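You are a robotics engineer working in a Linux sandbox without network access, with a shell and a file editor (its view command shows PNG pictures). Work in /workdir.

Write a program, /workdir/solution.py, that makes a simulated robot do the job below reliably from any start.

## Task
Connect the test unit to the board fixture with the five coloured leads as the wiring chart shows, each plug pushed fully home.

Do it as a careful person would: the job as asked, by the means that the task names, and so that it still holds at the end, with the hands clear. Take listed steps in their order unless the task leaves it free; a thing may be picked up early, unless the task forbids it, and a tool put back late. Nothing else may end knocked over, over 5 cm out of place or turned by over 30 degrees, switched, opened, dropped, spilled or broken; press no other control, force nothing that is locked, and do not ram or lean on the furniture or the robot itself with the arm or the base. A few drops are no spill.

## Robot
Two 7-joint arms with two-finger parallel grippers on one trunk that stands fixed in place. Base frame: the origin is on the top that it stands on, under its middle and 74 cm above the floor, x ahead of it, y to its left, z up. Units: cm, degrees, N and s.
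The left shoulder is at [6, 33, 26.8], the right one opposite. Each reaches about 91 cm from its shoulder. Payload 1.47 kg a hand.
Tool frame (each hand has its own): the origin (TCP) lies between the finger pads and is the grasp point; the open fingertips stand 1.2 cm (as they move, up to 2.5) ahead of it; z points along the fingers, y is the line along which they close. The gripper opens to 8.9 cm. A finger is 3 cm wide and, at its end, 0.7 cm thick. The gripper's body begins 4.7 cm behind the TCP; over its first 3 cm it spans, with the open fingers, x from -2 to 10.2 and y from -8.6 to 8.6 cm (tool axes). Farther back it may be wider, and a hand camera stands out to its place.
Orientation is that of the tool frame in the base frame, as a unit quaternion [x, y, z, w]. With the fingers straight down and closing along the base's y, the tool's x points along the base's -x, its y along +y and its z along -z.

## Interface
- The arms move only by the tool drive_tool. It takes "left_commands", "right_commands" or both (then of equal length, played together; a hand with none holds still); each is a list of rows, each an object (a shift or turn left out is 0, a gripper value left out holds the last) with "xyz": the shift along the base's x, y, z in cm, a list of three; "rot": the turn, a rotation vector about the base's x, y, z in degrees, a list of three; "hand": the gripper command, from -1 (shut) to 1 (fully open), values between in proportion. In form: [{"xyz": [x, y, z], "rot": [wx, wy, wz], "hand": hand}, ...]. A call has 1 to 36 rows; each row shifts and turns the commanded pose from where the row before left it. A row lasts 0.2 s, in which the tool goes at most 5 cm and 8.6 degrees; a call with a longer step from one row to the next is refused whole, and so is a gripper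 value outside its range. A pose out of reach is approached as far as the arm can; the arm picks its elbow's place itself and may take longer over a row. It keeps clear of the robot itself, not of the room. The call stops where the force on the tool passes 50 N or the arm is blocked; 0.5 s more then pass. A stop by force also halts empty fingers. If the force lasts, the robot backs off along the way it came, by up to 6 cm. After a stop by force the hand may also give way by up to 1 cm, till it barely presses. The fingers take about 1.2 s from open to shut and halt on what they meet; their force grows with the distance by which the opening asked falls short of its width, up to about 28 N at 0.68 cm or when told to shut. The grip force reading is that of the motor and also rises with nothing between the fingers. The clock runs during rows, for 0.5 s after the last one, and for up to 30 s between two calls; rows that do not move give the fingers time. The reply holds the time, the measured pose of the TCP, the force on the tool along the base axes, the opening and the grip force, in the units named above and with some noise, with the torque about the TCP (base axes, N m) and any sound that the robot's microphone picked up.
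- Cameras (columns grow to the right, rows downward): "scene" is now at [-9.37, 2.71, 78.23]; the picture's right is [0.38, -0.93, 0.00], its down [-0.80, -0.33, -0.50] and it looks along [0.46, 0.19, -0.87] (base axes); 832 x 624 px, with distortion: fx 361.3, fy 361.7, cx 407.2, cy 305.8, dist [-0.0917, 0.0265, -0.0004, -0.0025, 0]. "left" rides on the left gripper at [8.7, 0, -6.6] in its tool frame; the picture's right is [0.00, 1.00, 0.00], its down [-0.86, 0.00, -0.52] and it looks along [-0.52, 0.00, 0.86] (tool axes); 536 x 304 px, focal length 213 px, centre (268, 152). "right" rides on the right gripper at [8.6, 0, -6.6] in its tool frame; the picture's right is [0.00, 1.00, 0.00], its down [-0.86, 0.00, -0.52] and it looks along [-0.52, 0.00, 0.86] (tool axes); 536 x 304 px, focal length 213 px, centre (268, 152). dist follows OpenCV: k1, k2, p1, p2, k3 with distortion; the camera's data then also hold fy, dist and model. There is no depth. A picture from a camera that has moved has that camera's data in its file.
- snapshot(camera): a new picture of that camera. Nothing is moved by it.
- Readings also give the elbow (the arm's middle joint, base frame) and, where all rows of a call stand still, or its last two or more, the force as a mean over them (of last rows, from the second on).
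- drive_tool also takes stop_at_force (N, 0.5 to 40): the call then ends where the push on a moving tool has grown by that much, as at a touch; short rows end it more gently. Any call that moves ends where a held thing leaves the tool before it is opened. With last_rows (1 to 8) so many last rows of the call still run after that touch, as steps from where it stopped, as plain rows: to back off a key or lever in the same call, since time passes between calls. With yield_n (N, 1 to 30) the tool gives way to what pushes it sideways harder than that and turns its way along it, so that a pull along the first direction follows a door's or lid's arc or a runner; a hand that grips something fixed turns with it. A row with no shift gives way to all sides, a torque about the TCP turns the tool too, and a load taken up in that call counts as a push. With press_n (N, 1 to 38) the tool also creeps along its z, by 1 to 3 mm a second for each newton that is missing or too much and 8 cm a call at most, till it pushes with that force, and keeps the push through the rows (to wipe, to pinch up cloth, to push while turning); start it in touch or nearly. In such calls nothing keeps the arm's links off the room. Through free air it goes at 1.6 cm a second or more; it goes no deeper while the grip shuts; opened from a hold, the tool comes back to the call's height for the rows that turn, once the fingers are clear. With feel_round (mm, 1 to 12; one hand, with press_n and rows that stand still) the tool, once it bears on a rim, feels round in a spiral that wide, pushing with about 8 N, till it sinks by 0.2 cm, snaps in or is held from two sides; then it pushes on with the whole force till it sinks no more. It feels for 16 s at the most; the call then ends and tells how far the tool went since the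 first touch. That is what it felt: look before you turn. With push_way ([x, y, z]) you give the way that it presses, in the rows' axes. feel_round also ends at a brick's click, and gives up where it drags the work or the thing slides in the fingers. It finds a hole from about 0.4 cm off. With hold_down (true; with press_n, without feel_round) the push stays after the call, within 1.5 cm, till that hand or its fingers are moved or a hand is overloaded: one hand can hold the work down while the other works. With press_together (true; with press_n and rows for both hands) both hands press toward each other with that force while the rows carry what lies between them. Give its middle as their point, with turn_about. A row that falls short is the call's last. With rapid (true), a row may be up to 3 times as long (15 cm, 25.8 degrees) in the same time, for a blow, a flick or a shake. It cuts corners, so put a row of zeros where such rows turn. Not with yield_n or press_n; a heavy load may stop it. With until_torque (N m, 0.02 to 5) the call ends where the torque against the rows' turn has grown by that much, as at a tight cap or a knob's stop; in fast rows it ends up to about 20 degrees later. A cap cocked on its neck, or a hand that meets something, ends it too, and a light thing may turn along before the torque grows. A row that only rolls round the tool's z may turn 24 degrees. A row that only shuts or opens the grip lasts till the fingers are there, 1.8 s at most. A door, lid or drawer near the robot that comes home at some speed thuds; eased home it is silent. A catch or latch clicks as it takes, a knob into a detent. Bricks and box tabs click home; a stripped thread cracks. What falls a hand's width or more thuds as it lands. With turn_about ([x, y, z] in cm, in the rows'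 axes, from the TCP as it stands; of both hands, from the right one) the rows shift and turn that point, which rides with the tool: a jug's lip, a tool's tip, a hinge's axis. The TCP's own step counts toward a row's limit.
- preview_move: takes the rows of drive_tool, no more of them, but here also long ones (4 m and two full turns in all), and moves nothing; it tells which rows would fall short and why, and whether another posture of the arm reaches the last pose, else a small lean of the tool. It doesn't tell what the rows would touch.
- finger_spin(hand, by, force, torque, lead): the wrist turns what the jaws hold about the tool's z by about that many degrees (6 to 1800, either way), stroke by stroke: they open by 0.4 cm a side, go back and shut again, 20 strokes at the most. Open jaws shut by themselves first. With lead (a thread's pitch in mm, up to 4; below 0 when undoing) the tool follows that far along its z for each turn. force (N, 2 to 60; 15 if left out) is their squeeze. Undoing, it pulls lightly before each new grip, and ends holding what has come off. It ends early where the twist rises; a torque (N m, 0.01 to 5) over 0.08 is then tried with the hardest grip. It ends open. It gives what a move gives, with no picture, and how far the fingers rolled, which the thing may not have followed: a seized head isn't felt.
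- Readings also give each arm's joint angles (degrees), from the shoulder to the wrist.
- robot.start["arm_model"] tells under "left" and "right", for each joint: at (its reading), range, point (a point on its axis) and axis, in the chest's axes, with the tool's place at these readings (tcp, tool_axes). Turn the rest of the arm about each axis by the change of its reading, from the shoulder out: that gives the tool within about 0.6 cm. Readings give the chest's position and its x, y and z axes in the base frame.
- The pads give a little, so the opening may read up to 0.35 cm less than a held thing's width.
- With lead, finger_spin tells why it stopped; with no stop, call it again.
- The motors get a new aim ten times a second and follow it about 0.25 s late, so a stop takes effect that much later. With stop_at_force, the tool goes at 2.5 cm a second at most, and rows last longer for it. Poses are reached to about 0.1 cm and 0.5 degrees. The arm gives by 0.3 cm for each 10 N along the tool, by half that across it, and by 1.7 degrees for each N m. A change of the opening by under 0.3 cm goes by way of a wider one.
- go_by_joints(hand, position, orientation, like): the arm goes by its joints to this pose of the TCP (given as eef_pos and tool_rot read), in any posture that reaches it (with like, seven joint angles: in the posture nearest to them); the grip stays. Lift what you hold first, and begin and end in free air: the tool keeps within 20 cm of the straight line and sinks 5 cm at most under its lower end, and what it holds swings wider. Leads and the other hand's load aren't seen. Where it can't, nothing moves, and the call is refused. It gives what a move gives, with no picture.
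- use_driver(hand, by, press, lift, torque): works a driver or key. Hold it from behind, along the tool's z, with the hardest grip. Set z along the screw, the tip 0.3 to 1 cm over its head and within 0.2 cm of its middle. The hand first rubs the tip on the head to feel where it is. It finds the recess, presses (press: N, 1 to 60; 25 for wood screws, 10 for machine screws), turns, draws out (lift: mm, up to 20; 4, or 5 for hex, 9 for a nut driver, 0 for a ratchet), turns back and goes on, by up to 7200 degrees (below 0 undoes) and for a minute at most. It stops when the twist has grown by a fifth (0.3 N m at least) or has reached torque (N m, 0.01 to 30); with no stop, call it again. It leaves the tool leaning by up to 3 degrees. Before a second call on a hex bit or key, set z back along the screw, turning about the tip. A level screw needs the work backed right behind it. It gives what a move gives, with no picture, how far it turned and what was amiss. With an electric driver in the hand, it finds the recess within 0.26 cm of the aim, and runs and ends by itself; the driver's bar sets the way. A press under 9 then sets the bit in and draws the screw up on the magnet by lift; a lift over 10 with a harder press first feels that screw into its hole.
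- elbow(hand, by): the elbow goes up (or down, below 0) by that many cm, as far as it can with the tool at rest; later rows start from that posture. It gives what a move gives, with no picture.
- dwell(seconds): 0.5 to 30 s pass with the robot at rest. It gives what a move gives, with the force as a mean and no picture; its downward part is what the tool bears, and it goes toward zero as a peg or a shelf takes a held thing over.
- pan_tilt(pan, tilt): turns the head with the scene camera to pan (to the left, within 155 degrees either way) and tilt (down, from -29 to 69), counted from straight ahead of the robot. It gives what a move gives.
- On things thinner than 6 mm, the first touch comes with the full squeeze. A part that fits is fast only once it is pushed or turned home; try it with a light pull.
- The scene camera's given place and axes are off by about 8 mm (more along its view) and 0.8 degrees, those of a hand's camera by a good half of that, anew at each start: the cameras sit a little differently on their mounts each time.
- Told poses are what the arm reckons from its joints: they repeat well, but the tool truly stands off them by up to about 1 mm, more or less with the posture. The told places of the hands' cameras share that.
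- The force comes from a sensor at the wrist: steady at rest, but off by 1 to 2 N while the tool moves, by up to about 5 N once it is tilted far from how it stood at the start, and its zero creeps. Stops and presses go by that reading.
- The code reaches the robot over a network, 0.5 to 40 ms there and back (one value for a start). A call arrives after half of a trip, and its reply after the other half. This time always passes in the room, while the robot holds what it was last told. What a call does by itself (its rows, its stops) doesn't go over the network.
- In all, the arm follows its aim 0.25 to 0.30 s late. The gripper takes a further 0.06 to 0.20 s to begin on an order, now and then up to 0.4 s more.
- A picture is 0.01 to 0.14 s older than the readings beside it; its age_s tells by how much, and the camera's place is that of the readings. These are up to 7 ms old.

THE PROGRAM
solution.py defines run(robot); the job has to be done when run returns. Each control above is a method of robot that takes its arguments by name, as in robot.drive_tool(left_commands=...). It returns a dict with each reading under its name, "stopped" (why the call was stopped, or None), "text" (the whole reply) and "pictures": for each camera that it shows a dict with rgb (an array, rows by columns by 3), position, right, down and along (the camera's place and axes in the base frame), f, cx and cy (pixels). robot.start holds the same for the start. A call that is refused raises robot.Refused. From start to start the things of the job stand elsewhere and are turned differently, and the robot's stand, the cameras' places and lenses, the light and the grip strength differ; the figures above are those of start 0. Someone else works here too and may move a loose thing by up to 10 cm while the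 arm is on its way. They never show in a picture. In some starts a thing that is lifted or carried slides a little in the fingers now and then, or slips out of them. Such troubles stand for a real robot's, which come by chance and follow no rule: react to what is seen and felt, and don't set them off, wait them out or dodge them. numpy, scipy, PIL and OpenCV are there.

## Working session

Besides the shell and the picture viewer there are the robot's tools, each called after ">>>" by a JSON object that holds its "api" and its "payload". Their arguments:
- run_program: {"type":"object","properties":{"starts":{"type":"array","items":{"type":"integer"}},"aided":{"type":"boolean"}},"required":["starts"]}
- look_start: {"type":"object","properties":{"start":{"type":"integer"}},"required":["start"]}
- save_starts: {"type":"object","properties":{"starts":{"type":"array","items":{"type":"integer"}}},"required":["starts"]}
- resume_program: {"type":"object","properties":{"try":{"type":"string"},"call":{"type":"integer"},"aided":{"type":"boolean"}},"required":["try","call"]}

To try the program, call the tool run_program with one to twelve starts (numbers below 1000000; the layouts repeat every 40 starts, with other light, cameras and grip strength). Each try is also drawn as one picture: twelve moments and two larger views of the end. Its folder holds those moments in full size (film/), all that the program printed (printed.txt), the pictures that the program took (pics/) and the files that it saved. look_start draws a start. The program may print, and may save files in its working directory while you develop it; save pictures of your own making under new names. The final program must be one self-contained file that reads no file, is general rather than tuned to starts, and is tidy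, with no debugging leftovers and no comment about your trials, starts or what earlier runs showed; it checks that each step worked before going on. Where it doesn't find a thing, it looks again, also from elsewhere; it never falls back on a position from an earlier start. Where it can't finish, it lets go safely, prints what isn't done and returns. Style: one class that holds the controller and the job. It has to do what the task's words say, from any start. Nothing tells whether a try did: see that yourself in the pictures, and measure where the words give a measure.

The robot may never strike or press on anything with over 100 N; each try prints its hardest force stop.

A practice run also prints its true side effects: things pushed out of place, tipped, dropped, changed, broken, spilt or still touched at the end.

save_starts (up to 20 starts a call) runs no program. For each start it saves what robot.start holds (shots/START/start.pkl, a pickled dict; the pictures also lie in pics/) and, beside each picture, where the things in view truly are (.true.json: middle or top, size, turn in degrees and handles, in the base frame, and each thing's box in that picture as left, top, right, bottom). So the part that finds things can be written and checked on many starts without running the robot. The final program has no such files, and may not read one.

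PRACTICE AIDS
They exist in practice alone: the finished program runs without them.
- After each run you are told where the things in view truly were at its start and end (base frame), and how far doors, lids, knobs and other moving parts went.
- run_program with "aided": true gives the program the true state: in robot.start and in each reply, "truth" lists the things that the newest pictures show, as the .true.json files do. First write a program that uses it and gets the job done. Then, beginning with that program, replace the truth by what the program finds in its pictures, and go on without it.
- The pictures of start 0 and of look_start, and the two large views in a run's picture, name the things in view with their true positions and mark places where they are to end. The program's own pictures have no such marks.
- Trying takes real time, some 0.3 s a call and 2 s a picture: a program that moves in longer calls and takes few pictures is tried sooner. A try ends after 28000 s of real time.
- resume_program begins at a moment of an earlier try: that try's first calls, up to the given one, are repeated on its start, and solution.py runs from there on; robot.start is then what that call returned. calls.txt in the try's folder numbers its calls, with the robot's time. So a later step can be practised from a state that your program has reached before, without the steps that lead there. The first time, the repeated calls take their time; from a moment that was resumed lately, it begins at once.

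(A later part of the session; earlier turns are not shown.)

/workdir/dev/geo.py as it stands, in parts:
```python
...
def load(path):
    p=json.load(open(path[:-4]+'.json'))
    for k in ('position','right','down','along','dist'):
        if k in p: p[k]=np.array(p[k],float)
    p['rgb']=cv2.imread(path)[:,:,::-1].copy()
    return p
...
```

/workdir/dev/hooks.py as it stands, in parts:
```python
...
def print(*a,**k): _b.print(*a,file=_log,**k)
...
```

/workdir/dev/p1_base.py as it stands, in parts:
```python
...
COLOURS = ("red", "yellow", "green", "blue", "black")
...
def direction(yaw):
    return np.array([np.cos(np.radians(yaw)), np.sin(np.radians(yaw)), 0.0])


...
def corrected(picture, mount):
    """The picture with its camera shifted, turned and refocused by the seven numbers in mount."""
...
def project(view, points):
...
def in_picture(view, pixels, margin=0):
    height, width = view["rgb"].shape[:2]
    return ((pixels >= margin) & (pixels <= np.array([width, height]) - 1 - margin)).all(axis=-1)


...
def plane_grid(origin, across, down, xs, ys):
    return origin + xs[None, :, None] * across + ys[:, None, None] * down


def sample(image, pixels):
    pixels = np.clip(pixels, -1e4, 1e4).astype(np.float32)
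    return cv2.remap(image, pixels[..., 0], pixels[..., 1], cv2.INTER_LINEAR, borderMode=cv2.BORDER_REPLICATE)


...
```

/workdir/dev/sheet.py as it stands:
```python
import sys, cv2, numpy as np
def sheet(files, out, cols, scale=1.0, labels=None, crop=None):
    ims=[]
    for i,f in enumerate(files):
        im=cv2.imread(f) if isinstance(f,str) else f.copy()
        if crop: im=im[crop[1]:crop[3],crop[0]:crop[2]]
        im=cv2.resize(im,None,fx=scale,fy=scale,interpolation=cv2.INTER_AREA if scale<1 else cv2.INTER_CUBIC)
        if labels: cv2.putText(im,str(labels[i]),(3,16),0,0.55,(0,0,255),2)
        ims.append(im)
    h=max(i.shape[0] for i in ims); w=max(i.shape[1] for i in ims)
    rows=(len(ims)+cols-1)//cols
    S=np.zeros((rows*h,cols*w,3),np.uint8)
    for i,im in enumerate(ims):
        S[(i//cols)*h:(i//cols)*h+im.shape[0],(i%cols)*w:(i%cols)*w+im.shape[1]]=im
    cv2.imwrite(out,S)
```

>>> {"api": "run_program", "payload": {"starts": [1,2,3,4,6,7,8,9,11,12,13,14]}}

```text
start 1: the program ran to its end; ended at 40 s after 32 calls; force stops 0; side effects: none; picture: runs/008_start1/film.png
truly, at the start (base frame, cm): yellow test lead middle [47.6, 9.2, 0.3]; yellow plug middle [29.4, -5.0, 0.7], turned 71.0 degrees; yellow plug middle [65.0, 24.9, 0.7], turned 61.0 degrees; red test lead middle [40.6, 6.3, 0.4]; red plug middle [20.6, -7.2, 0.7], turned -10.0 degrees; red plug middle [60.6, 19.7, 0.7], turned 77.0 degrees; green test lead middle [42.8, 34.4, 0.3]; green plug middle [25.6, 17.5, 0.7], turned 14.0 degrees; green plug middle [60.6, 50.7, 0.7], turned -16.0 degrees; black test lead middle [35.7, 21.8, 0.3]; black plug middle [15.0, 9.2, 0.7], turned -9.0 degrees; black plug middle [55.7, 35.2, 0.7], turned 55.0 degrees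; blue test lead middle [42.9, 29.3, 0.5]; blue plug middle [27.4, 11.5, 0.7], turned -85.0 degrees; blue plug middle [54.4, 50.3, 0.7], turned 50.0 degrees; wiring chart middle [50.4, 79.0, 13.3], turned 32.0 degrees
truly, at the end (base frame, cm): yellow test lead middle [47.6, 9.2, 0.3]; yellow plug middle [29.4, -5.0, 0.7], turned 71.0 degrees; yellow plug middle [65.0, 24.9, 0.7], turned 61.0 degrees; red test lead middle [40.6, 6.3, 0.4]; red plug middle [20.6, -7.2, 0.7], turned -10.0 degrees; red plug middle [60.6, 19.7, 0.7], turned 77.0 degrees; green test lead middle [42.8, 34.4, 0.3]; green plug middle [25.6, 17.5, 0.7], turned 14.0 degrees; green plug middle [60.6, 50.7, 0.7], turned -16.0 degrees; black test lead middle [35.7, 21.8, 0.3]; black plug middle [15.0, 9.2, 0.7], turned -9.0 degrees; black plug middle [55.7, 35.2, 0.7], turned 55.0 degrees; blue test lead middle [42.9, 29.3, 0.5]; blue plug middle [27.4, 11.5, 0.7], turned -85.0 degrees; blue plug middle [54.4, 50.3, 0.7], turned 50.0 degrees

start 2: the program ran to its end; ended at 40 s after 32 calls; force stops 0; side effects: none; picture: runs/008_start2/film.png
truly, at the start (base frame, cm): yellow test lead middle [44.8, 26.6, 0.3]; yellow plug middle [24.0, 14.2, 0.7], turned 30.0 degrees; yellow plug middle [65.5, 39.2, 0.7], turned -45.0 degrees; red test lead middle [34.6, 6.1, 0.4]; red plug middle [18.7, -11.8, 0.7], turned -9.0 degrees; red plug middle [53.0, 21.7, 0.7], turned -178.0 degrees; green test lead middle [38.7, 9.3, 0.3]; green plug middle [24.6, -10.3, 0.7], turned 70.0 degrees; green plug middle [53.2, 28.7, 0.7], turned 65.0 degrees; black test lead middle [33.3, 11.9, 0.3]; black plug middle [18.1, -7.0, 0.7], turned -73.0 degrees; black plug middle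 [47.8, 31.3, 0.7], turned 55.0 degrees; blue test lead middle [33.8, 23.4, 0.3]; blue plug middle [18.4, 4.8, 0.7], turned 1.0 degrees; blue plug middle [49.2, 42.1, 0.7], turned 58.0 degrees; wiring chart middle [40.9, 74.2, 13.3], turned 34.0 degrees
truly, at the end (base frame, cm): yellow test lead middle [44.8, 26.6, 0.3]; yellow plug middle [24.0, 14.2, 0.7], turned 30.0 degrees; yellow plug middle [65.5, 39.2, 0.7], turned -45.0 degrees; red test lead middle [34.6, 6.1, 0.4]; red plug middle [18.7, -11.8, 0.7], turned -9.0 degrees; red plug middle [53.0, 21.7, 0.7], turned -178.0 degrees; green test lead middle [38.7, 9.3, 0.3]; green plug middle [24.6, -10.3, 0.7], turned 70.0 degrees; green plug middle [53.2, 28.7, 0.7], turned 65.0 degrees; black test lead middle [33.3, 11.9, 0.3]; black plug middle [18.1, -7.0, 0.7], turned -73.0 degrees; black plug middle [47.8, 31.3, 0.7], turned 55.0 degrees; blue test lead middle [33.8, 23.4, 0.3]; blue plug middle [18.4, 4.8, 0.7], turned 1.0 degrees; blue plug middle [49.2, 42.1, 0.7], turned 58.0 degrees

start 3: the program ran to its end; ended at 40 s after 32 calls; force stops 0; side effects: none; picture: runs/008_start3/film.png
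truly, at the start (base frame, cm): yellow test lead middle [42.6, 2.2, 0.3]; yellow plug middle [26.2, -15.6, 0.7], turned 93.0 degrees; yellow plug middle [58.9, 20.1, 0.7], turned 26.0 degrees; red test lead middle [32.8, -0.5, 0.3]; red plug middle [19.7, -20.5, 0.7], turned 139.0 degrees; red plug middle [47.5, 18.5, 0.7], turned 43.0 degrees; green test lead middle [41.2, 9.9, 0.4]; green plug middle [26.3, -9.0, 0.7], turned 51.0 degrees; green plug middle [56.0, 28.8, 0.7], turned 94.0 degrees; black test lead middle [23.8, 7.3, 0.3]; black plug middle [6.6, -9.7, 0.7], turned 26.0 degrees; black plug middle [41.0, 24.4, 0.7], turned 50.0 degrees; blue test lead middle [29.2, 14.7, 0.3]; blue plug middle [11.7, -2.1, 0.7], turned 16.0 degrees; blue plug middle [46.6, 31.5, 0.7], turned 47.0 degrees; wiring chart middle [44.0, 70.7, 13.3], turned 35.0 degrees
truly, at the end (base frame, cm): yellow test lead middle [42.6, 2.2, 0.3]; yellow plug middle [26.2, -15.6, 0.7], turned 93.0 degrees; yellow plug middle [58.9, 20.1, 0.7], turned 26.0 degrees; red test lead middle [32.8, -0.5, 0.3]; red plug middle [19.7, -20.5, 0.7], turned 139.0 degrees; red plug middle [47.5, 18.5, 0.7], turned 43.0 degrees; green test lead middle [41.2, 9.9, 0.4]; green plug middle [26.3, -9.0, 0.7], turned 51.0 degrees; green plug middle [56.0, 28.8, 0.7], turned 94.0 degrees; black test lead middle [23.8, 7.3, 0.3]; black plug middle [6.6, -9.7, 0.7], turned 26.0 degrees; black plug middle [41.0, 24.4, 0.7], turned 50.0 degrees; blue test lead middle [29.2, 14.7, 0.3]; blue plug middle [11.7, -2.1, 0.7], turned 16.0 degrees; blue plug middle [46.6, 31.5, 0.7], turned 47.0 degrees

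start 4: the program ran to its end; ended at 39 s after 32 calls; force stops 0; side effects: none; picture: runs/008_start4/film.png
truly, at the start (base frame, cm): yellow test lead middle [49.4, 16.6, 0.4]; yellow plug middle [30.9, 1.4, 0.7], turned 37.0 degrees; yellow plug middle [65.8, 34.4, 0.7], turned -51.0 degrees; red test lead middle [46.0, 7.8, 0.3]; red plug middle [27.1, -7.2, 0.7], turned 76.0 degrees; red plug middle [63.8, 24.3, 0.7], turned -92.0 degrees; green test lead middle [43.5, 11.2, 0.3]; green plug middle [32.2, -9.9, 0.7], turned 59.0 degrees; green plug middle [56.5, 31.4, 0.7], turned 49.0 degrees; black test lead middle [30.3, 9.3, 0.3]; black plug middle [15.0, -9.5, 0.7], turned -7.0 degrees; black plug middle [45.6, 28.0, 0.7], turned -56.0 degrees; blue test lead middle [37.2, 20.1, 0.3]; blue plug middle [20.5, 2.7, 0.7], turned 18.0 degrees; blue plug middle [54.1, 37.4, 0.7], turned 66.0 degrees; wiring chart middle [50.2, 71.1, 13.3], turned 31.0 degrees
truly, at the end (base frame, cm): yellow test lead middle [49.4, 16.6, 0.4]; yellow plug middle [30.9, 1.4, 0.7], turned 37.0 degrees; yellow plug middle [65.8, 34.4, 0.7], turned -51.0 degrees; red test lead middle [46.0, 7.8, 0.3]; red plug middle [27.1, -7.2, 0.7], turned 76.0 degrees; red plug middle [63.8, 24.3, 0.7], turned -92.0 degrees; green test lead middle [43.5, 11.2, 0.3]; green plug middle [32.2, -9.9, 0.7], turned 59.0 degrees; green plug middle [56.5, 31.4, 0.7], turned 49.0 degrees; black test lead middle [30.3, 9.3, 0.3]; black plug middle [15.0, -9.5, 0.7], turned -7.0 degrees; black plug middle [45.6, 28.0, 0.7], turned -56.0 degrees; blue test lead middle [37.2, 20.1, 0.3]; blue plug middle [20.5, 2.7, 0.7], turned 18.0 degrees; blue plug middle [54.1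, 37.4, 0.7], turned 66.0 degrees

start 6: the program ran to its end; ended at 41 s after 32 calls; force stops 0; side effects: none; picture: runs/008_start6/film.png
truly, at the start (base frame, cm): yellow test lead middle [47.7, 13.6, 0.3]; yellow plug middle [31.3, -4.3, 0.7], turned 48.0 degrees; yellow plug middle [64.0, 31.4, 0.7], turned 38.0 degrees; red test lead middle [32.4, -2.5, 0.3]; red plug middle [12.7, -16.5, 0.7], turned 36.0 degrees; red plug middle [52.3, 11.4, 0.7], turned 9.0 degrees; green test lead middle [40.8, 30.2, 0.3]; green plug middle [27.2, 10.6, 0.7], turned 67.0 degrees; green plug middle [57.0, 48.0, 0.7], turned -155.0 degrees; black test lead middle [32.3, 10.3, 0.3]; black plug middle [15.3, -6.8, 0.7], turned 26.0 degrees; black plug middle [49.4, 27.5, 0.7], turned 51.0 degrees; blue test lead middle [35.5, 22.2, 0.3]; blue plug middle [16.8, 6.8, 0.7], turned 37.0 degrees; blue plug middle [54.2, 37.5, 0.7], turned 44.0 degrees; wiring chart middle [42.0, 67.2, 13.3], turned 31.0 degrees
truly, at the end (base frame, cm): yellow test lead middle [47.7, 13.6, 0.3]; yellow plug middle [31.3, -4.3, 0.7], turned 48.0 degrees; yellow plug middle [64.0, 31.4, 0.7], turned 38.0 degrees; red test lead middle [32.4, -2.5, 0.3]; red plug middle [12.7, -16.5, 0.7], turned 36.0 degrees; red plug middle [52.3, 11.4, 0.7], turned 9.0 degrees; green test lead middle [40.8, 30.2, 0.3]; green plug middle [27.2, 10.6, 0.7], turned 67.0 degrees; green plug middle [57.0, 48.0, 0.7], turned -155.0 degrees; black test lead middle [32.3, 10.3, 0.3]; black plug middle [15.3, -6.8, 0.7], turned 26.0 degrees; black plug middle [49.4, 27.5, 0.7], turned 51.0 degrees; blue test lead middle [35.5, 22.2, 0.3]; blue plug middle [16.8, 6.8, 0.7], turned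 37.0 degrees; blue plug middle [54.2, 37.5, 0.7], turned 44.0 degrees

start 7: the program ran to its end; ended at 39 s after 32 calls; force stops 0; side effects: none; picture: runs/008_start7/film.png
truly, at the start (base frame, cm): yellow test lead middle [50.3, 17.1, 0.3]; yellow plug middle [33.2, -0.1, 0.7], turned 88.0 degrees; yellow plug middle [67.4, 34.2, 0.7], turned 29.0 degrees; red test lead middle [39.3, 0.7, 0.3]; red plug middle [22.2, -16.4, 0.7], turned 40.0 degrees; red plug middle [56.4, 17.9, 0.7], turned 5.0 degrees; green test lead middle [33.6, 16.7, 0.4]; green plug middle [22.4, -4.6, 0.7], turned 113.0 degrees; green plug middle [46.0, 37.4, 0.7], turned 24.0 degrees; black test lead middle [31.0, 10.5, 0.3]; black plug middle [13.4, -5.6, 0.7], turned 21.0 degrees; black plug middle [48.3, 27.2, 0.7], turned 42.0 degrees; blue test lead middle [36.7, 20.8, 0.3]; blue plug middle [18.7, 5.0, 0.7], turned 8.0 degrees; blue plug middle [54.5, 37.1, 0.7], turned 39.0 degrees; wiring chart middle [41.6, 69.7, 13.3], turned 27.0 degrees
truly, at the end (base frame, cm): yellow test lead middle [50.3, 17.1, 0.3]; yellow plug middle [33.2, -0.1, 0.7], turned 88.0 degrees; yellow plug middle [67.4, 34.2, 0.7], turned 29.0 degrees; red test lead middle [39.3, 0.7, 0.3]; red plug middle [22.2, -16.4, 0.7], turned 40.0 degrees; red plug middle [56.4, 17.9, 0.7], turned 5.0 degrees; green test lead middle [33.6, 16.7, 0.4]; green plug middle [22.4, -4.6, 0.7], turned 113.0 degrees; green plug middle [46.0, 37.4, 0.7], turned 24.0 degrees; black test lead middle [31.0, 10.5, 0.3]; black plug middle [13.4, -5.6, 0.7], turned 21.0 degrees; black plug middle [48.3, 27.2, 0.7], turned 42.0 degrees; blue test lead middle [36.7, 20.8, 0.3]; blue plug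 middle [18.7, 5.0, 0.7], turned 8.0 degrees; blue plug middle [54.5, 37.1, 0.7], turned 39.0 degrees

start 8: the program ran to its end; ended at 40 s after 32 calls; force stops 0; side effects: none; picture: runs/008_start8/film.png
truly, at the start (base frame, cm): yellow test lead middle [54.4, 15.0, 0.3]; yellow plug middle [36.7, -1.5, 0.7], turned 86.0 degrees; yellow plug middle [72.1, 31.5, 0.7], turned 26.0 degrees; red test lead middle [41.7, 8.5, 0.3]; red plug middle [26.4, -10.3, 0.7], turned 46.0 degrees; red plug middle [57.1, 27.2, 0.7], turned 11.0 degrees; green test lead middle [49.7, 25.2, 0.3]; green plug middle [32.7, 8.0, 0.7], turned 33.0 degrees; green plug middle [66.7, 42.4, 0.7], turned 44.0 degrees; black test lead middle [33.6, 15.4, 0.4]; black plug middle [22.0, -5.8, 0.7], turned 1.0 degrees; black plug middle [44.2, 37.1, 0.7], turned 62.0 degrees; blue test lead middle [41.0, 30.0, 0.3]; blue plug middle [25.1, 11.9, 0.7], turned 25.0 degrees; blue plug middle [57.9, 47.2, 0.7], turned 26.0 degrees; wiring chart middle [48.6, 77.9, 13.3], turned 37.0 degrees
truly, at the end (base frame, cm): yellow test lead middle [54.4, 15.0, 0.3]; yellow plug middle [36.7, -1.5, 0.7], turned 86.0 degrees; yellow plug middle [72.1, 31.5, 0.7], turned 26.0 degrees; red test lead middle [41.7, 8.5, 0.3]; red plug middle [26.4, -10.3, 0.7], turned 46.0 degrees; red plug middle [57.1, 27.2, 0.7], turned 11.0 degrees; green test lead middle [49.7, 25.2, 0.3]; green plug middle [32.7, 8.0, 0.7], turned 33.0 degrees; green plug middle [66.7, 42.4, 0.7], turned 44.0 degrees; black test lead middle [33.6, 15.4, 0.4]; black plug middle [22.0, -5.8, 0.7], turned 1.0 degrees; black plug middle [44.2, 37.1, 0.7], turned 62.0 degrees; blue test lead middle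 [41.0, 30.0, 0.3]; blue plug middle [25.1, 11.9, 0.7], turned 25.0 degrees; blue plug middle [57.9, 47.2, 0.7], turned 26.0 degrees

start 9: the program ran to its end; ended at 41 s after 32 calls; force stops 0; side effects: none; picture: runs/008_start9/film.png
truly, at the start (base frame, cm): yellow test lead middle [45.4, 23.0, 0.3]; yellow plug middle [28.2, 6.0, 0.7], turned 90.0 degrees; yellow plug middle [62.6, 40.1, 0.7], turned 24.0 degrees; red test lead middle [33.2, 3.8, 0.3]; red plug middle [15.0, -12.0, 0.7], turned -37.0 degrees; red plug middle [51.6, 19.6, 0.7], turned 41.0 degrees; green test lead middle [42.7, 9.3, 0.3]; green plug middle [29.3, -10.9, 0.7], turned 37.0 degrees; green plug middle [56.2, 29.4, 0.7], turned 137.0 degrees; black test lead middle [33.0, 17.7, 0.4]; black plug middle [19.5, -2.3, 0.7], turned 59.0 degrees; black plug middle [45.7, 38.3, 0.7], turned 67.0 degrees; blue test lead middle [33.9, 21.6, 0.3]; blue plug middle [16.4, 4.8, 0.7], turned -10.0 degrees; blue plug middle [51.4, 38.3, 0.7], turned 25.0 degrees; wiring chart middle [36.5, 62.0, 13.3], turned 33.0 degrees
truly, at the end (base frame, cm): yellow test lead middle [45.4, 23.0, 0.3]; yellow plug middle [28.2, 6.0, 0.7], turned 90.0 degrees; yellow plug middle [62.6, 40.1, 0.7], turned 24.0 degrees; red test lead middle [33.2, 3.8, 0.3]; red plug middle [15.0, -12.0, 0.7], turned -37.0 degrees; red plug middle [51.6, 19.6, 0.7], turned 41.0 degrees; green test lead middle [42.7, 9.3, 0.3]; green plug middle [29.3, -10.9, 0.7], turned 37.0 degrees; green plug middle [56.2, 29.4, 0.7], turned 137.0 degrees; black test lead middle [33.0, 17.7, 0.4]; black plug middle [19.5, -2.3, 0.7], turned 59.0 degrees; black plug middle [45.7, 38.3, 0.7], turned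 67.0 degrees; blue test lead middle [33.9, 21.6, 0.3]; blue plug middle [16.4, 4.8, 0.7], turned -10.0 degrees; blue plug middle [51.4, 38.3, 0.7], turned 25.0 degrees

start 11: the program ran to its end; ended at 39 s after 32 calls; force stops 0; side effects: none; picture: runs/008_start11/film.png
truly, at the start (base frame, cm): yellow test lead middle [48.3, 7.8, 0.3]; yellow plug middle [31.5, -9.6, 0.7], turned 89.0 degrees; yellow plug middle [65.1, 25.2, 0.7], turned 29.0 degrees; red test lead middle [38.9, 6.8, 0.3]; red plug middle [19.9, -7.4, 0.7], turned 22.0 degrees; red plug middle [56.4, 23.4, 0.7], turned 18.0 degrees; green test lead middle [40.7, 15.4, 0.3]; green plug middle [25.6, -3.5, 0.7], turned -44.0 degrees; green plug middle [56.4, 33.8, 0.7], turned 48.0 degrees; black test lead middle [29.7, 4.5, 0.3]; black plug middle [16.7, -15.8, 0.7], turned 59.0 degrees; black plug middle [42.9, 24.8, 0.7], turned 58.0 degrees; blue test lead middle [33.9, 22.7, 0.3]; blue plug middle [19.1, 3.6, 0.7], turned 25.0 degrees; blue plug middle [48.7, 41.9, 0.7], turned 55.0 degrees; wiring chart middle [32.0, 62.8, 13.3], turned 18.0 degrees
truly, at the end (base frame, cm): yellow test lead middle [48.3, 7.8, 0.3]; yellow plug middle [31.5, -9.6, 0.7], turned 89.0 degrees; yellow plug middle [65.1, 25.2, 0.7], turned 29.0 degrees; red test lead middle [38.9, 6.8, 0.3]; red plug middle [19.9, -7.4, 0.7], turned 22.0 degrees; red plug middle [56.4, 23.4, 0.7], turned 18.0 degrees; green test lead middle [40.7, 15.4, 0.3]; green plug middle [25.6, -3.5, 0.7], turned -44.0 degrees; green plug middle [56.4, 33.8, 0.7], turned 48.0 degrees; black test lead middle [29.7, 4.5, 0.3]; black plug middle [16.7, -15.8, 0.7], turned 59.0 degrees; black plug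 middle [42.9, 24.8, 0.7], turned 58.0 degrees; blue test lead middle [33.9, 22.7, 0.3]; blue plug middle [19.1, 3.6, 0.7], turned 25.0 degrees; blue plug middle [48.7, 41.9, 0.7], turned 55.0 degrees

start 12: the program ran to its end; ended at 40 s after 32 calls; force stops 0; side effects: none; picture: runs/008_start12/film.png
truly, at the start (base frame, cm): yellow test lead middle [50.2, 16.7, 0.3]; yellow plug middle [37.2, -3.7, 0.7], turned 118.0 degrees; yellow plug middle [63.1, 37.2, 0.7], turned 94.0 degrees; red test lead middle [32.2, 5.4, 0.3]; red plug middle [14.5, -11.1, 0.7], turned 25.0 degrees; red plug middle [48.6, 23.2, 0.7], turned -20.0 degrees; green test lead middle [41.1, 9.5, 0.4]; green plug middle [25.9, -9.4, 0.7], turned 135.0 degrees; green plug middle [57.4, 27.3, 0.9], turned -37.0 degrees; black test lead middle [30.9, 11.9, 0.3]; black plug middle [14.3, -5.6, 0.7], turned 32.0 degrees; black plug middle [47.4, 29.6, 0.7], turned 51.0 degrees; blue test lead middle [35.1, 18.4, 0.3]; blue plug middle [18.5, 0.8, 0.7], turned 17.0 degrees; blue plug middle [51.6, 36.1, 0.7], turned 48.0 degrees; wiring chart middle [40.4, 72.3, 13.3], turned 36.0 degrees
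truly, at the end (base frame, cm): yellow test lead middle [50.2, 16.7, 0.3]; yellow plug middle [37.2, -3.7, 0.7], turned 118.0 degrees; yellow plug middle [63.1, 37.2, 0.7], turned 94.0 degrees; red test lead middle [32.2, 5.4, 0.3]; red plug middle [14.5, -11.1, 0.7], turned 25.0 degrees; red plug middle [48.6, 23.2, 0.7], turned -20.0 degrees; green test lead middle [41.1, 9.5, 0.4]; green plug middle [25.9, -9.4, 0.7], turned 135.0 degrees; green plug middle [57.4, 27.3, 0.9], turned -37.0 degrees; black test lead middle [30.9, 11.9, 0.3]; black plug middle [14.3, -5.6, 0.7], turned 32.0 degrees; black plug middle [47.4, 29.6, 0.7], turned 51.0 degrees; blue test lead middle [35.1, 18.4, 0.3]; blue plug middle [18.5, 0.8, 0.7], turned 17.0 degrees; blue plug middle [51.6, 36.1, 0.7], turned 48.0 degrees

start 13: the program ran to its end; ended at 39 s after 32 calls; force stops 0; side effects: none; picture: runs/008_start13/film.png
truly, at the start (base frame, cm): yellow test lead middle [52.8, 16.2, 0.3]; yellow plug middle [37.1, -2.2, 0.7], turned 90.0 degrees; yellow plug middle [68.4, 34.7, 0.7], turned -11.0 degrees; red test lead middle [41.3, 4.6, 0.4]; red plug middle [23.3, -11.3, 0.7], turned -5.0 degrees; red plug middle [60.5, 19.1, 0.7], turned 77.0 degrees; green test lead middle [42.8, 12.8, 0.3]; green plug middle [24.5, -3.1, 0.7], turned 31.0 degrees; green plug middle [61.0, 28.7, 0.7], turned 40.0 degrees; black test lead middle [29.6, 13.3, 0.3]; black plug middle [10.3, -1.3, 0.7], turned 88.0 degrees; black plug middle [49.5, 27.1, 0.7], turned 35.0 degrees; blue test lead middle [42.0, 19.8, 0.3]; blue plug middle [25.4, 2.1, 0.7], turned -132.0 degrees; blue plug middle [58.8, 37.1, 0.7], turned 140.0 degrees; wiring chart middle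 [47.6, 74.7, 13.3], turned 34.0 degrees
truly, at the end (base frame, cm): yellow test lead middle [52.8, 16.2, 0.3]; yellow plug middle [37.1, -2.2, 0.7], turned 90.0 degrees; yellow plug middle [68.4, 34.7, 0.7], turned -11.0 degrees; red test lead middle [41.3, 4.6, 0.4]; red plug middle [23.3, -11.3, 0.7], turned -5.0 degrees; red plug middle [60.5, 19.1, 0.7], turned 77.0 degrees; green test lead middle [42.8, 12.8, 0.3]; green plug middle [24.5, -3.1, 0.7], turned 31.0 degrees; green plug middle [61.0, 28.7, 0.7], turned 40.0 degrees; black test lead middle [29.6, 13.3, 0.3]; black plug middle [10.3, -1.3, 0.7], turned 88.0 degrees; black plug middle [49.5, 27.1, 0.7], turned 35.0 degrees; blue test lead middle [42.0, 19.8, 0.3]; blue plug middle [25.4, 2.1, 0.7], turned -132.0 degrees; blue plug middle [58.8, 37.1, 0.7], turned 140.0 degrees

start 14: the program ran to its end; ended at 41 s after 32 calls; force stops 0; side effects: none; picture: runs/008_start14/film.png
truly, at the start (base frame, cm): yellow test lead middle [49.9, 11.7, 0.3]; yellow plug middle [31.8, -4.2, 0.7], turned 84.0 degrees; yellow plug middle [68.1, 27.7, 0.7], turned 25.0 degrees; red test lead middle [36.2, 4.3, 0.3]; red plug middle [18.5, -12.2, 0.7], turned 38.0 degrees; red plug middle [54.1, 20.7, 0.7], turned 3.0 degrees; green test lead middle [44.2, 21.3, 0.3]; green plug middle [27.2, 4.1, 0.7], turned 28.0 degrees; green plug middle [59.7, 39.7, 0.7], turned 50.0 degrees; black test lead middle [29.9, 9.8, 0.3]; black plug middle [12.5, -7.0, 0.7], turned -37.0 degrees; black plug middle [47.0, 27.0, 0.7], turned -162.0 degrees; blue test lead middle [35.7, 19.7, 0.3]; blue plug middle [19.1, 2.1, 0.7], turned 19.0 degrees; blue plug middle [52.3, 37.3, 0.7],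 turned 46.0 degrees; wiring chart middle [31.5, 65.4, 13.3], turned 24.0 degrees
truly, at the end (base frame, cm): yellow test lead middle [49.9, 11.7, 0.3]; yellow plug middle [31.8, -4.2, 0.7], turned 84.0 degrees; yellow plug middle [68.1, 27.7, 0.7], turned 25.0 degrees; red test lead middle [36.2, 4.3, 0.3]; red plug middle [18.5, -12.2, 0.7], turned 38.0 degrees; red plug middle [54.1, 20.7, 0.7], turned 3.0 degrees; green test lead middle [44.2, 21.3, 0.3]; green plug middle [27.2, 4.1, 0.7], turned 28.0 degrees; green plug middle [59.7, 39.7, 0.7], turned 50.0 degrees; black test lead middle [29.9, 9.8, 0.3]; black plug middle [12.5, -7.0, 0.7], turned -37.0 degrees; black plug middle [47.0, 27.0, 0.7], turned -162.0 degrees; blue test lead middle [35.7, 19.7, 0.3]; blue plug middle [19.1, 2.1, 0.7], turned 19.0 degrees; blue plug middle [52.3, 37.3, 0.7], turned 46.0 degrees
```

```bash
cd /workdir; for d in runs/008_*; do echo $d $(grep -c NOT-ARR $d/log.txt) $(grep frame $d/log.txt); done
```

```text
runs/008_start1 0 frame [34.35 29.33 0. ] 44.92 0.056238565255341655
runs/008_start11 0 frame [27.12 22.26 0. ] 44.69 0.04901667103996488
runs/008_start12 0 frame [27.24 22.34 0. ] 45.06 0.05516981628758799
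runs/008_start13 0 frame [30.75 25.82 0. ] 44.77 0.051880452349138295
runs/008_start14 0 frame [27.24 22.28 0. ] 45.08 0.07889351317423633
runs/008_start2 0 frame [27.26 22.31 0. ] 45.12 0.045473591191608875
runs/008_start3 0 frame [27.19 22.18 0. ] 44.92 0.07291086571103733
runs/008_start4 0 frame [30.8 25.77 0. ] 45.02 0.07821209815894294
runs/008_start6 0 frame [27.24 22.29 0. ] 45.05 0.06959334455470412
runs/008_start7 0 frame [27.2 22.27 0. ] 44.92 0.049063954227065665
runs/008_start8 0 frame [34.27 29.32 0. ] 45.18 0.0944666635233773
runs/008_start9 0 frame [27.15 22.24 0. ] 44.8 0.033303068977033945
```

```bash
cd /workdir; cat > dev/util.py <<'E'
import sys,pickle,glob,json,os; sys.path.insert(0,'/workdir/dev')
import numpy as np, cv2
from sheet import sheet
def load_dump(d):
    D=pickle.load(open(d+'/dump.pkl','rb'))
    for v in D['views']:
        v['told']['rgb']=cv2.imdecode(v['told'].pop('png'),1)
    return D
def truth(s):
    return [t for t in json.load(open(f'/workdir/shots/{s}/pics/000_scene.true.json'))['things'] if 'plug' in t['name']]
def runs(n): return sorted(glob.glob(f'/workdir/runs/{n:03d}_start*'),key=lambda d:int(d.split('start')[-1]))
def sno(d): return int(d.split('start')[-1])
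E
python3 - <<'E'
import sys; sys.path.insert(0,'/workdir/dev')
from util import *
from p1_base import *
ims=[];lab=[]
for d in runs(7)+runs(8):
    D=load_dump(d); U=direction(D['yaw']); N=direction(D['yaw']-90)
    us=np.arange(-50,42,.19); ns=np.arange(-4,35,.19)
    G=plane_grid(D['origin']+[0,0,.4],U,N,us,ns)
    out=[]
    for v in D['views'][-3:-1]:
        w=corrected(v['told'],D['mount'][v['cam']]); px=project(w,G); out.append(sample(w['rgb'],px)*in_picture(w,px)[...,None])
    im=np.where((us>0)[None,:,None],out[0],out[1]).astype(np.uint8)[:,:,::-1].copy()
    for b,r in (((0,0),6),((6,-33),6.3)):
        q=np.array([*b,0])-D['origin']; cv2.circle(im,(int((q@U+50)/.19),int((q@N+4)/.19)),int(r/.19),(255,0,255),1)
    cv2.rectangle(im,(int((50-25)/.19),0),(int((50+25)/.19),int(10/.19)),(0,255,255),1)
    ims.append(im); lab.append(sno(d))
sheet(ims,'/workdir/view/a.png',4,1,lab)
E
```

```text
(no output)
```

View /workdir/view/a.png

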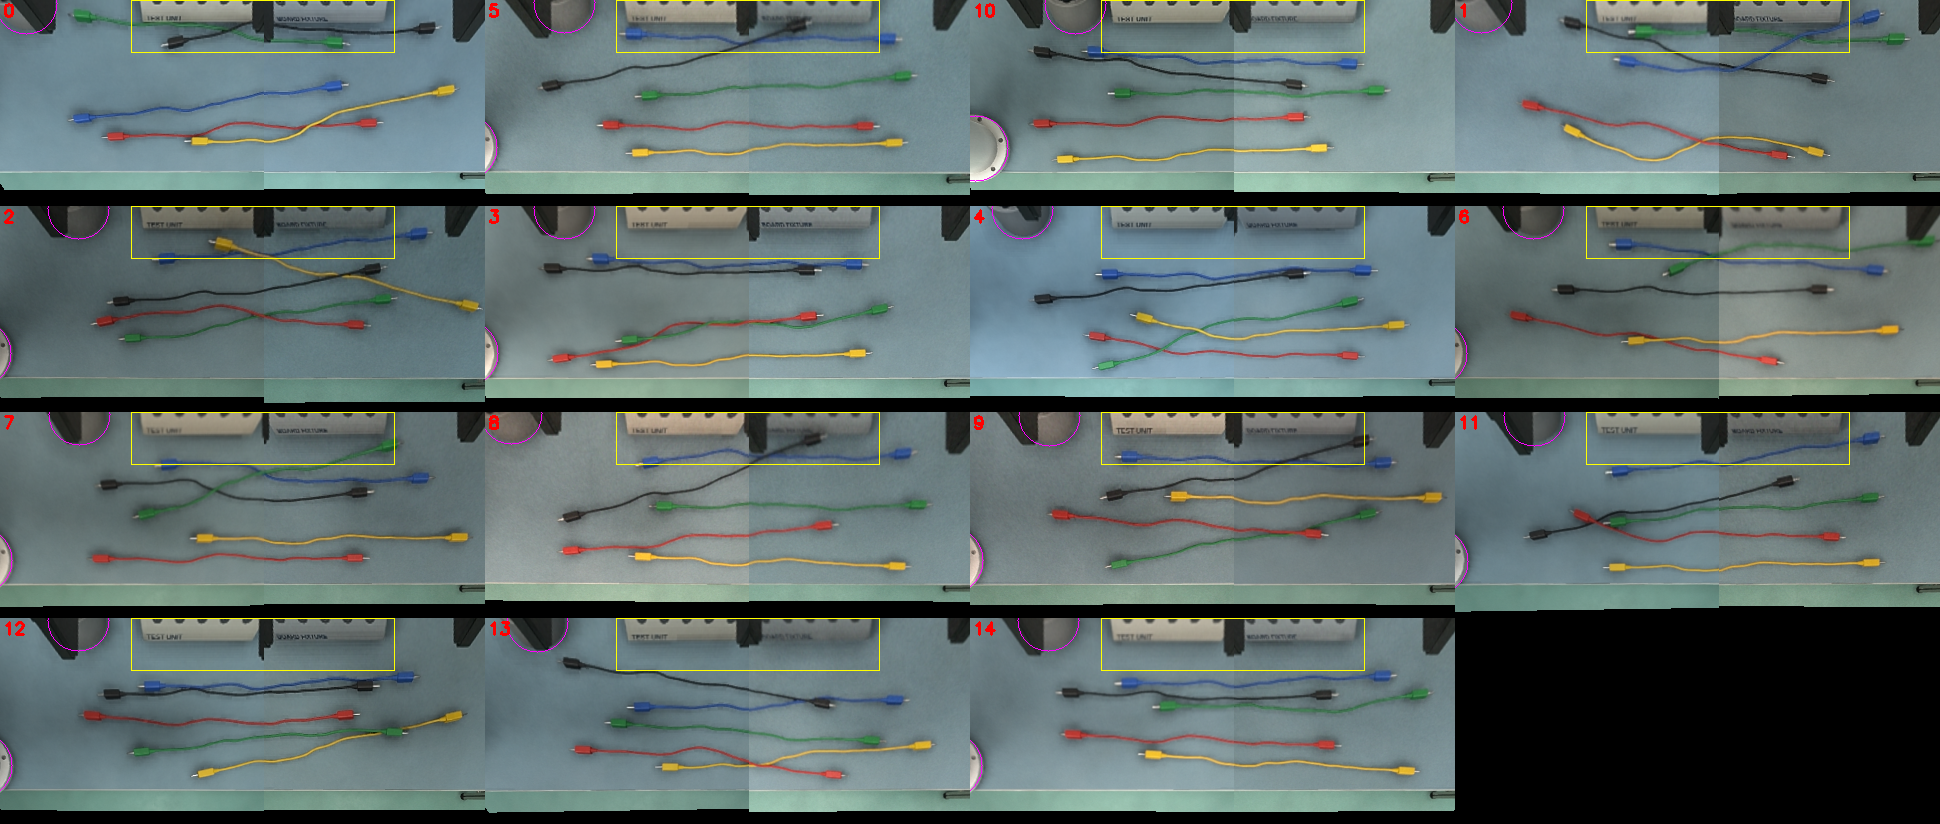

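```bash
cd /workdir; python3 - <<'E'
import sys; sys.path.insert(0,'/workdir/dev')
from util import *
from p1_base import *
st={c:[] for c in COLOURS}; tb=[]
for d in runs(7)+runs(8):
    D=load_dump(d); U=direction(D['yaw']); N=direction(D['yaw']-90)
    for v in D['views'][-3:-1]:
        w=corrected(v['told'],D['mount'][v['cam']])
        c0=(w['at']-D['origin'])@U
        G=plane_grid(D['origin'],U,N,np.arange(c0-15,c0+15,.3),np.arange(4,26,.3))
        t=np.median(sample(w['rgb'],project(w,G)).reshape(-1,3),0); tb.append(t)
        for p in truth(sno(d)):
            c=np.array(p['centre'])+[0,0,.3]
            if abs((c-D['origin'])@U-c0)<18:
                px=project(w,c); x,y=np.round(px).astype(int)
                col=np.median(w['rgb'][y-1:y+2,x-1:x+2].reshape(-1,3),0)
                l=np.log(col+6)-np.log(t+6)
                st[p['name'].split()[0]].append([l[0]-l[1],l[2]-l[1],l.mean(),*col])
print('table',np.min(tb,0),np.median(tb,0),np.max(tb,0))
for c,a in st.items(): print(c,len(a),'\n',np.percentile(a,[0,10,50,90,100],axis=0).round(2))
D=load_dump(runs(7)[1])
vs=[v['told']['rgb'][:,:,::-1] for v in D['views']]
ims=[load_dump(d)['views'][-4]['told']['rgb'][::-1,::-1,::-1] for d in (runs(7)+runs(8))[:12]]
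sheet(ims,'/workdir/view/a.png',4,.9)
E
```

```text
table [81. 95. 98.] [110.  124.5 126.5] [129. 152. 154.]
red 29 
 [[ 9.800e-01 -2.000e-01 -6.000e-01  1.300e+02  3.900e+01  3.300e+01]
 [ 1.100e+00 -1.700e-01 -4.600e-01  1.438e+02  4.720e+01  4.160e+01]
 [ 1.210e+00 -1.500e-01 -3.500e-01  1.810e+02  5.900e+01  5.100e+01]
 [ 1.250e+00 -1.200e-01 -2.200e-01  2.164e+02  7.420e+01  6.780e+01]
 [ 1.280e+00 -1.100e-01 -6.000e-02  2.260e+02  9.000e+01  8.000e+01]]
yellow 28 
 [[ 3.000e-01 -1.700e+00 -2.400e-01  1.580e+02  1.270e+02  2.100e+01]
 [ 3.300e-01 -1.580e+00 -1.700e-01  1.877e+02  1.480e+02  2.610e+01]
 [ 3.600e-01 -1.390e+00 -2.000e-02  2.170e+02  1.745e+02  4.050e+01]
 [ 3.700e-01 -1.160e+00  1.000e-01  2.426e+02  1.962e+02  5.500e+01]
 [ 3.800e-01 -1.120e+00  1.900e-01  2.550e+02  2.150e+02  6.600e+01]]
green 29 
 [[-7.900e-01 -6.800e-01 -5.800e-01  3.600e+01  9.800e+01  5.000e+01]
 [-7.200e-01 -6.500e-01 -5.400e-01  4.260e+01  1.026e+02  5.380e+01]
 [-6.700e-01 -6.300e-01 -4.800e-01  5.000e+01  1.250e+02  6.500e+01]
 [-5.900e-01 -5.800e-01 -3.500e-01  6.040e+01  1.372e+02  7.560e+01]
 [-4.000e-01 -4.800e-01 -9.000e-02  8.900e+01  1.720e+02  1.160e+02]]
blue 30 
 [[-4.100e-01  4.800e-01 -4.200e-01  3.700e+01  6.400e+01  1.160e+02]
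 [-3.700e-01  4.900e-01 -3.900e-01  4.300e+01  7.370e+01  1.280e+02]
 [-3.200e-01  5.200e-01 -3.100e-01  5.000e+01  8.500e+01  1.495e+02]
 [-2.600e-01  5.500e-01 -2.300e-01  5.720e+01  9.310e+01  1.661e+02]
 [-2.400e-01  5.600e-01 -1.400e-01  6.800e+01  1.010e+02  1.770e+02]]
black 29 
 [[ 1.20e-01 -1.00e-01 -1.06e+00  2.90e+01  2.80e+01  2.70e+01]
 [ 1.20e-01 -8.00e-02 -1.02e+00  3.38e+01  3.48e+01  3.40e+01]
 [ 1.60e-01 -5.00e-02 -9.30e-01  4.40e+01  4.60e+01  4.40e+01]
 [ 1.80e-01 -3.00e-02 -8.00e-01  5.62e+01  5.04e+01  5.08e+01]
 [ 2.10e-01  2.00e-02 -7.60e-01  5.80e+01  5.90e+01  5.90e+01]]
```

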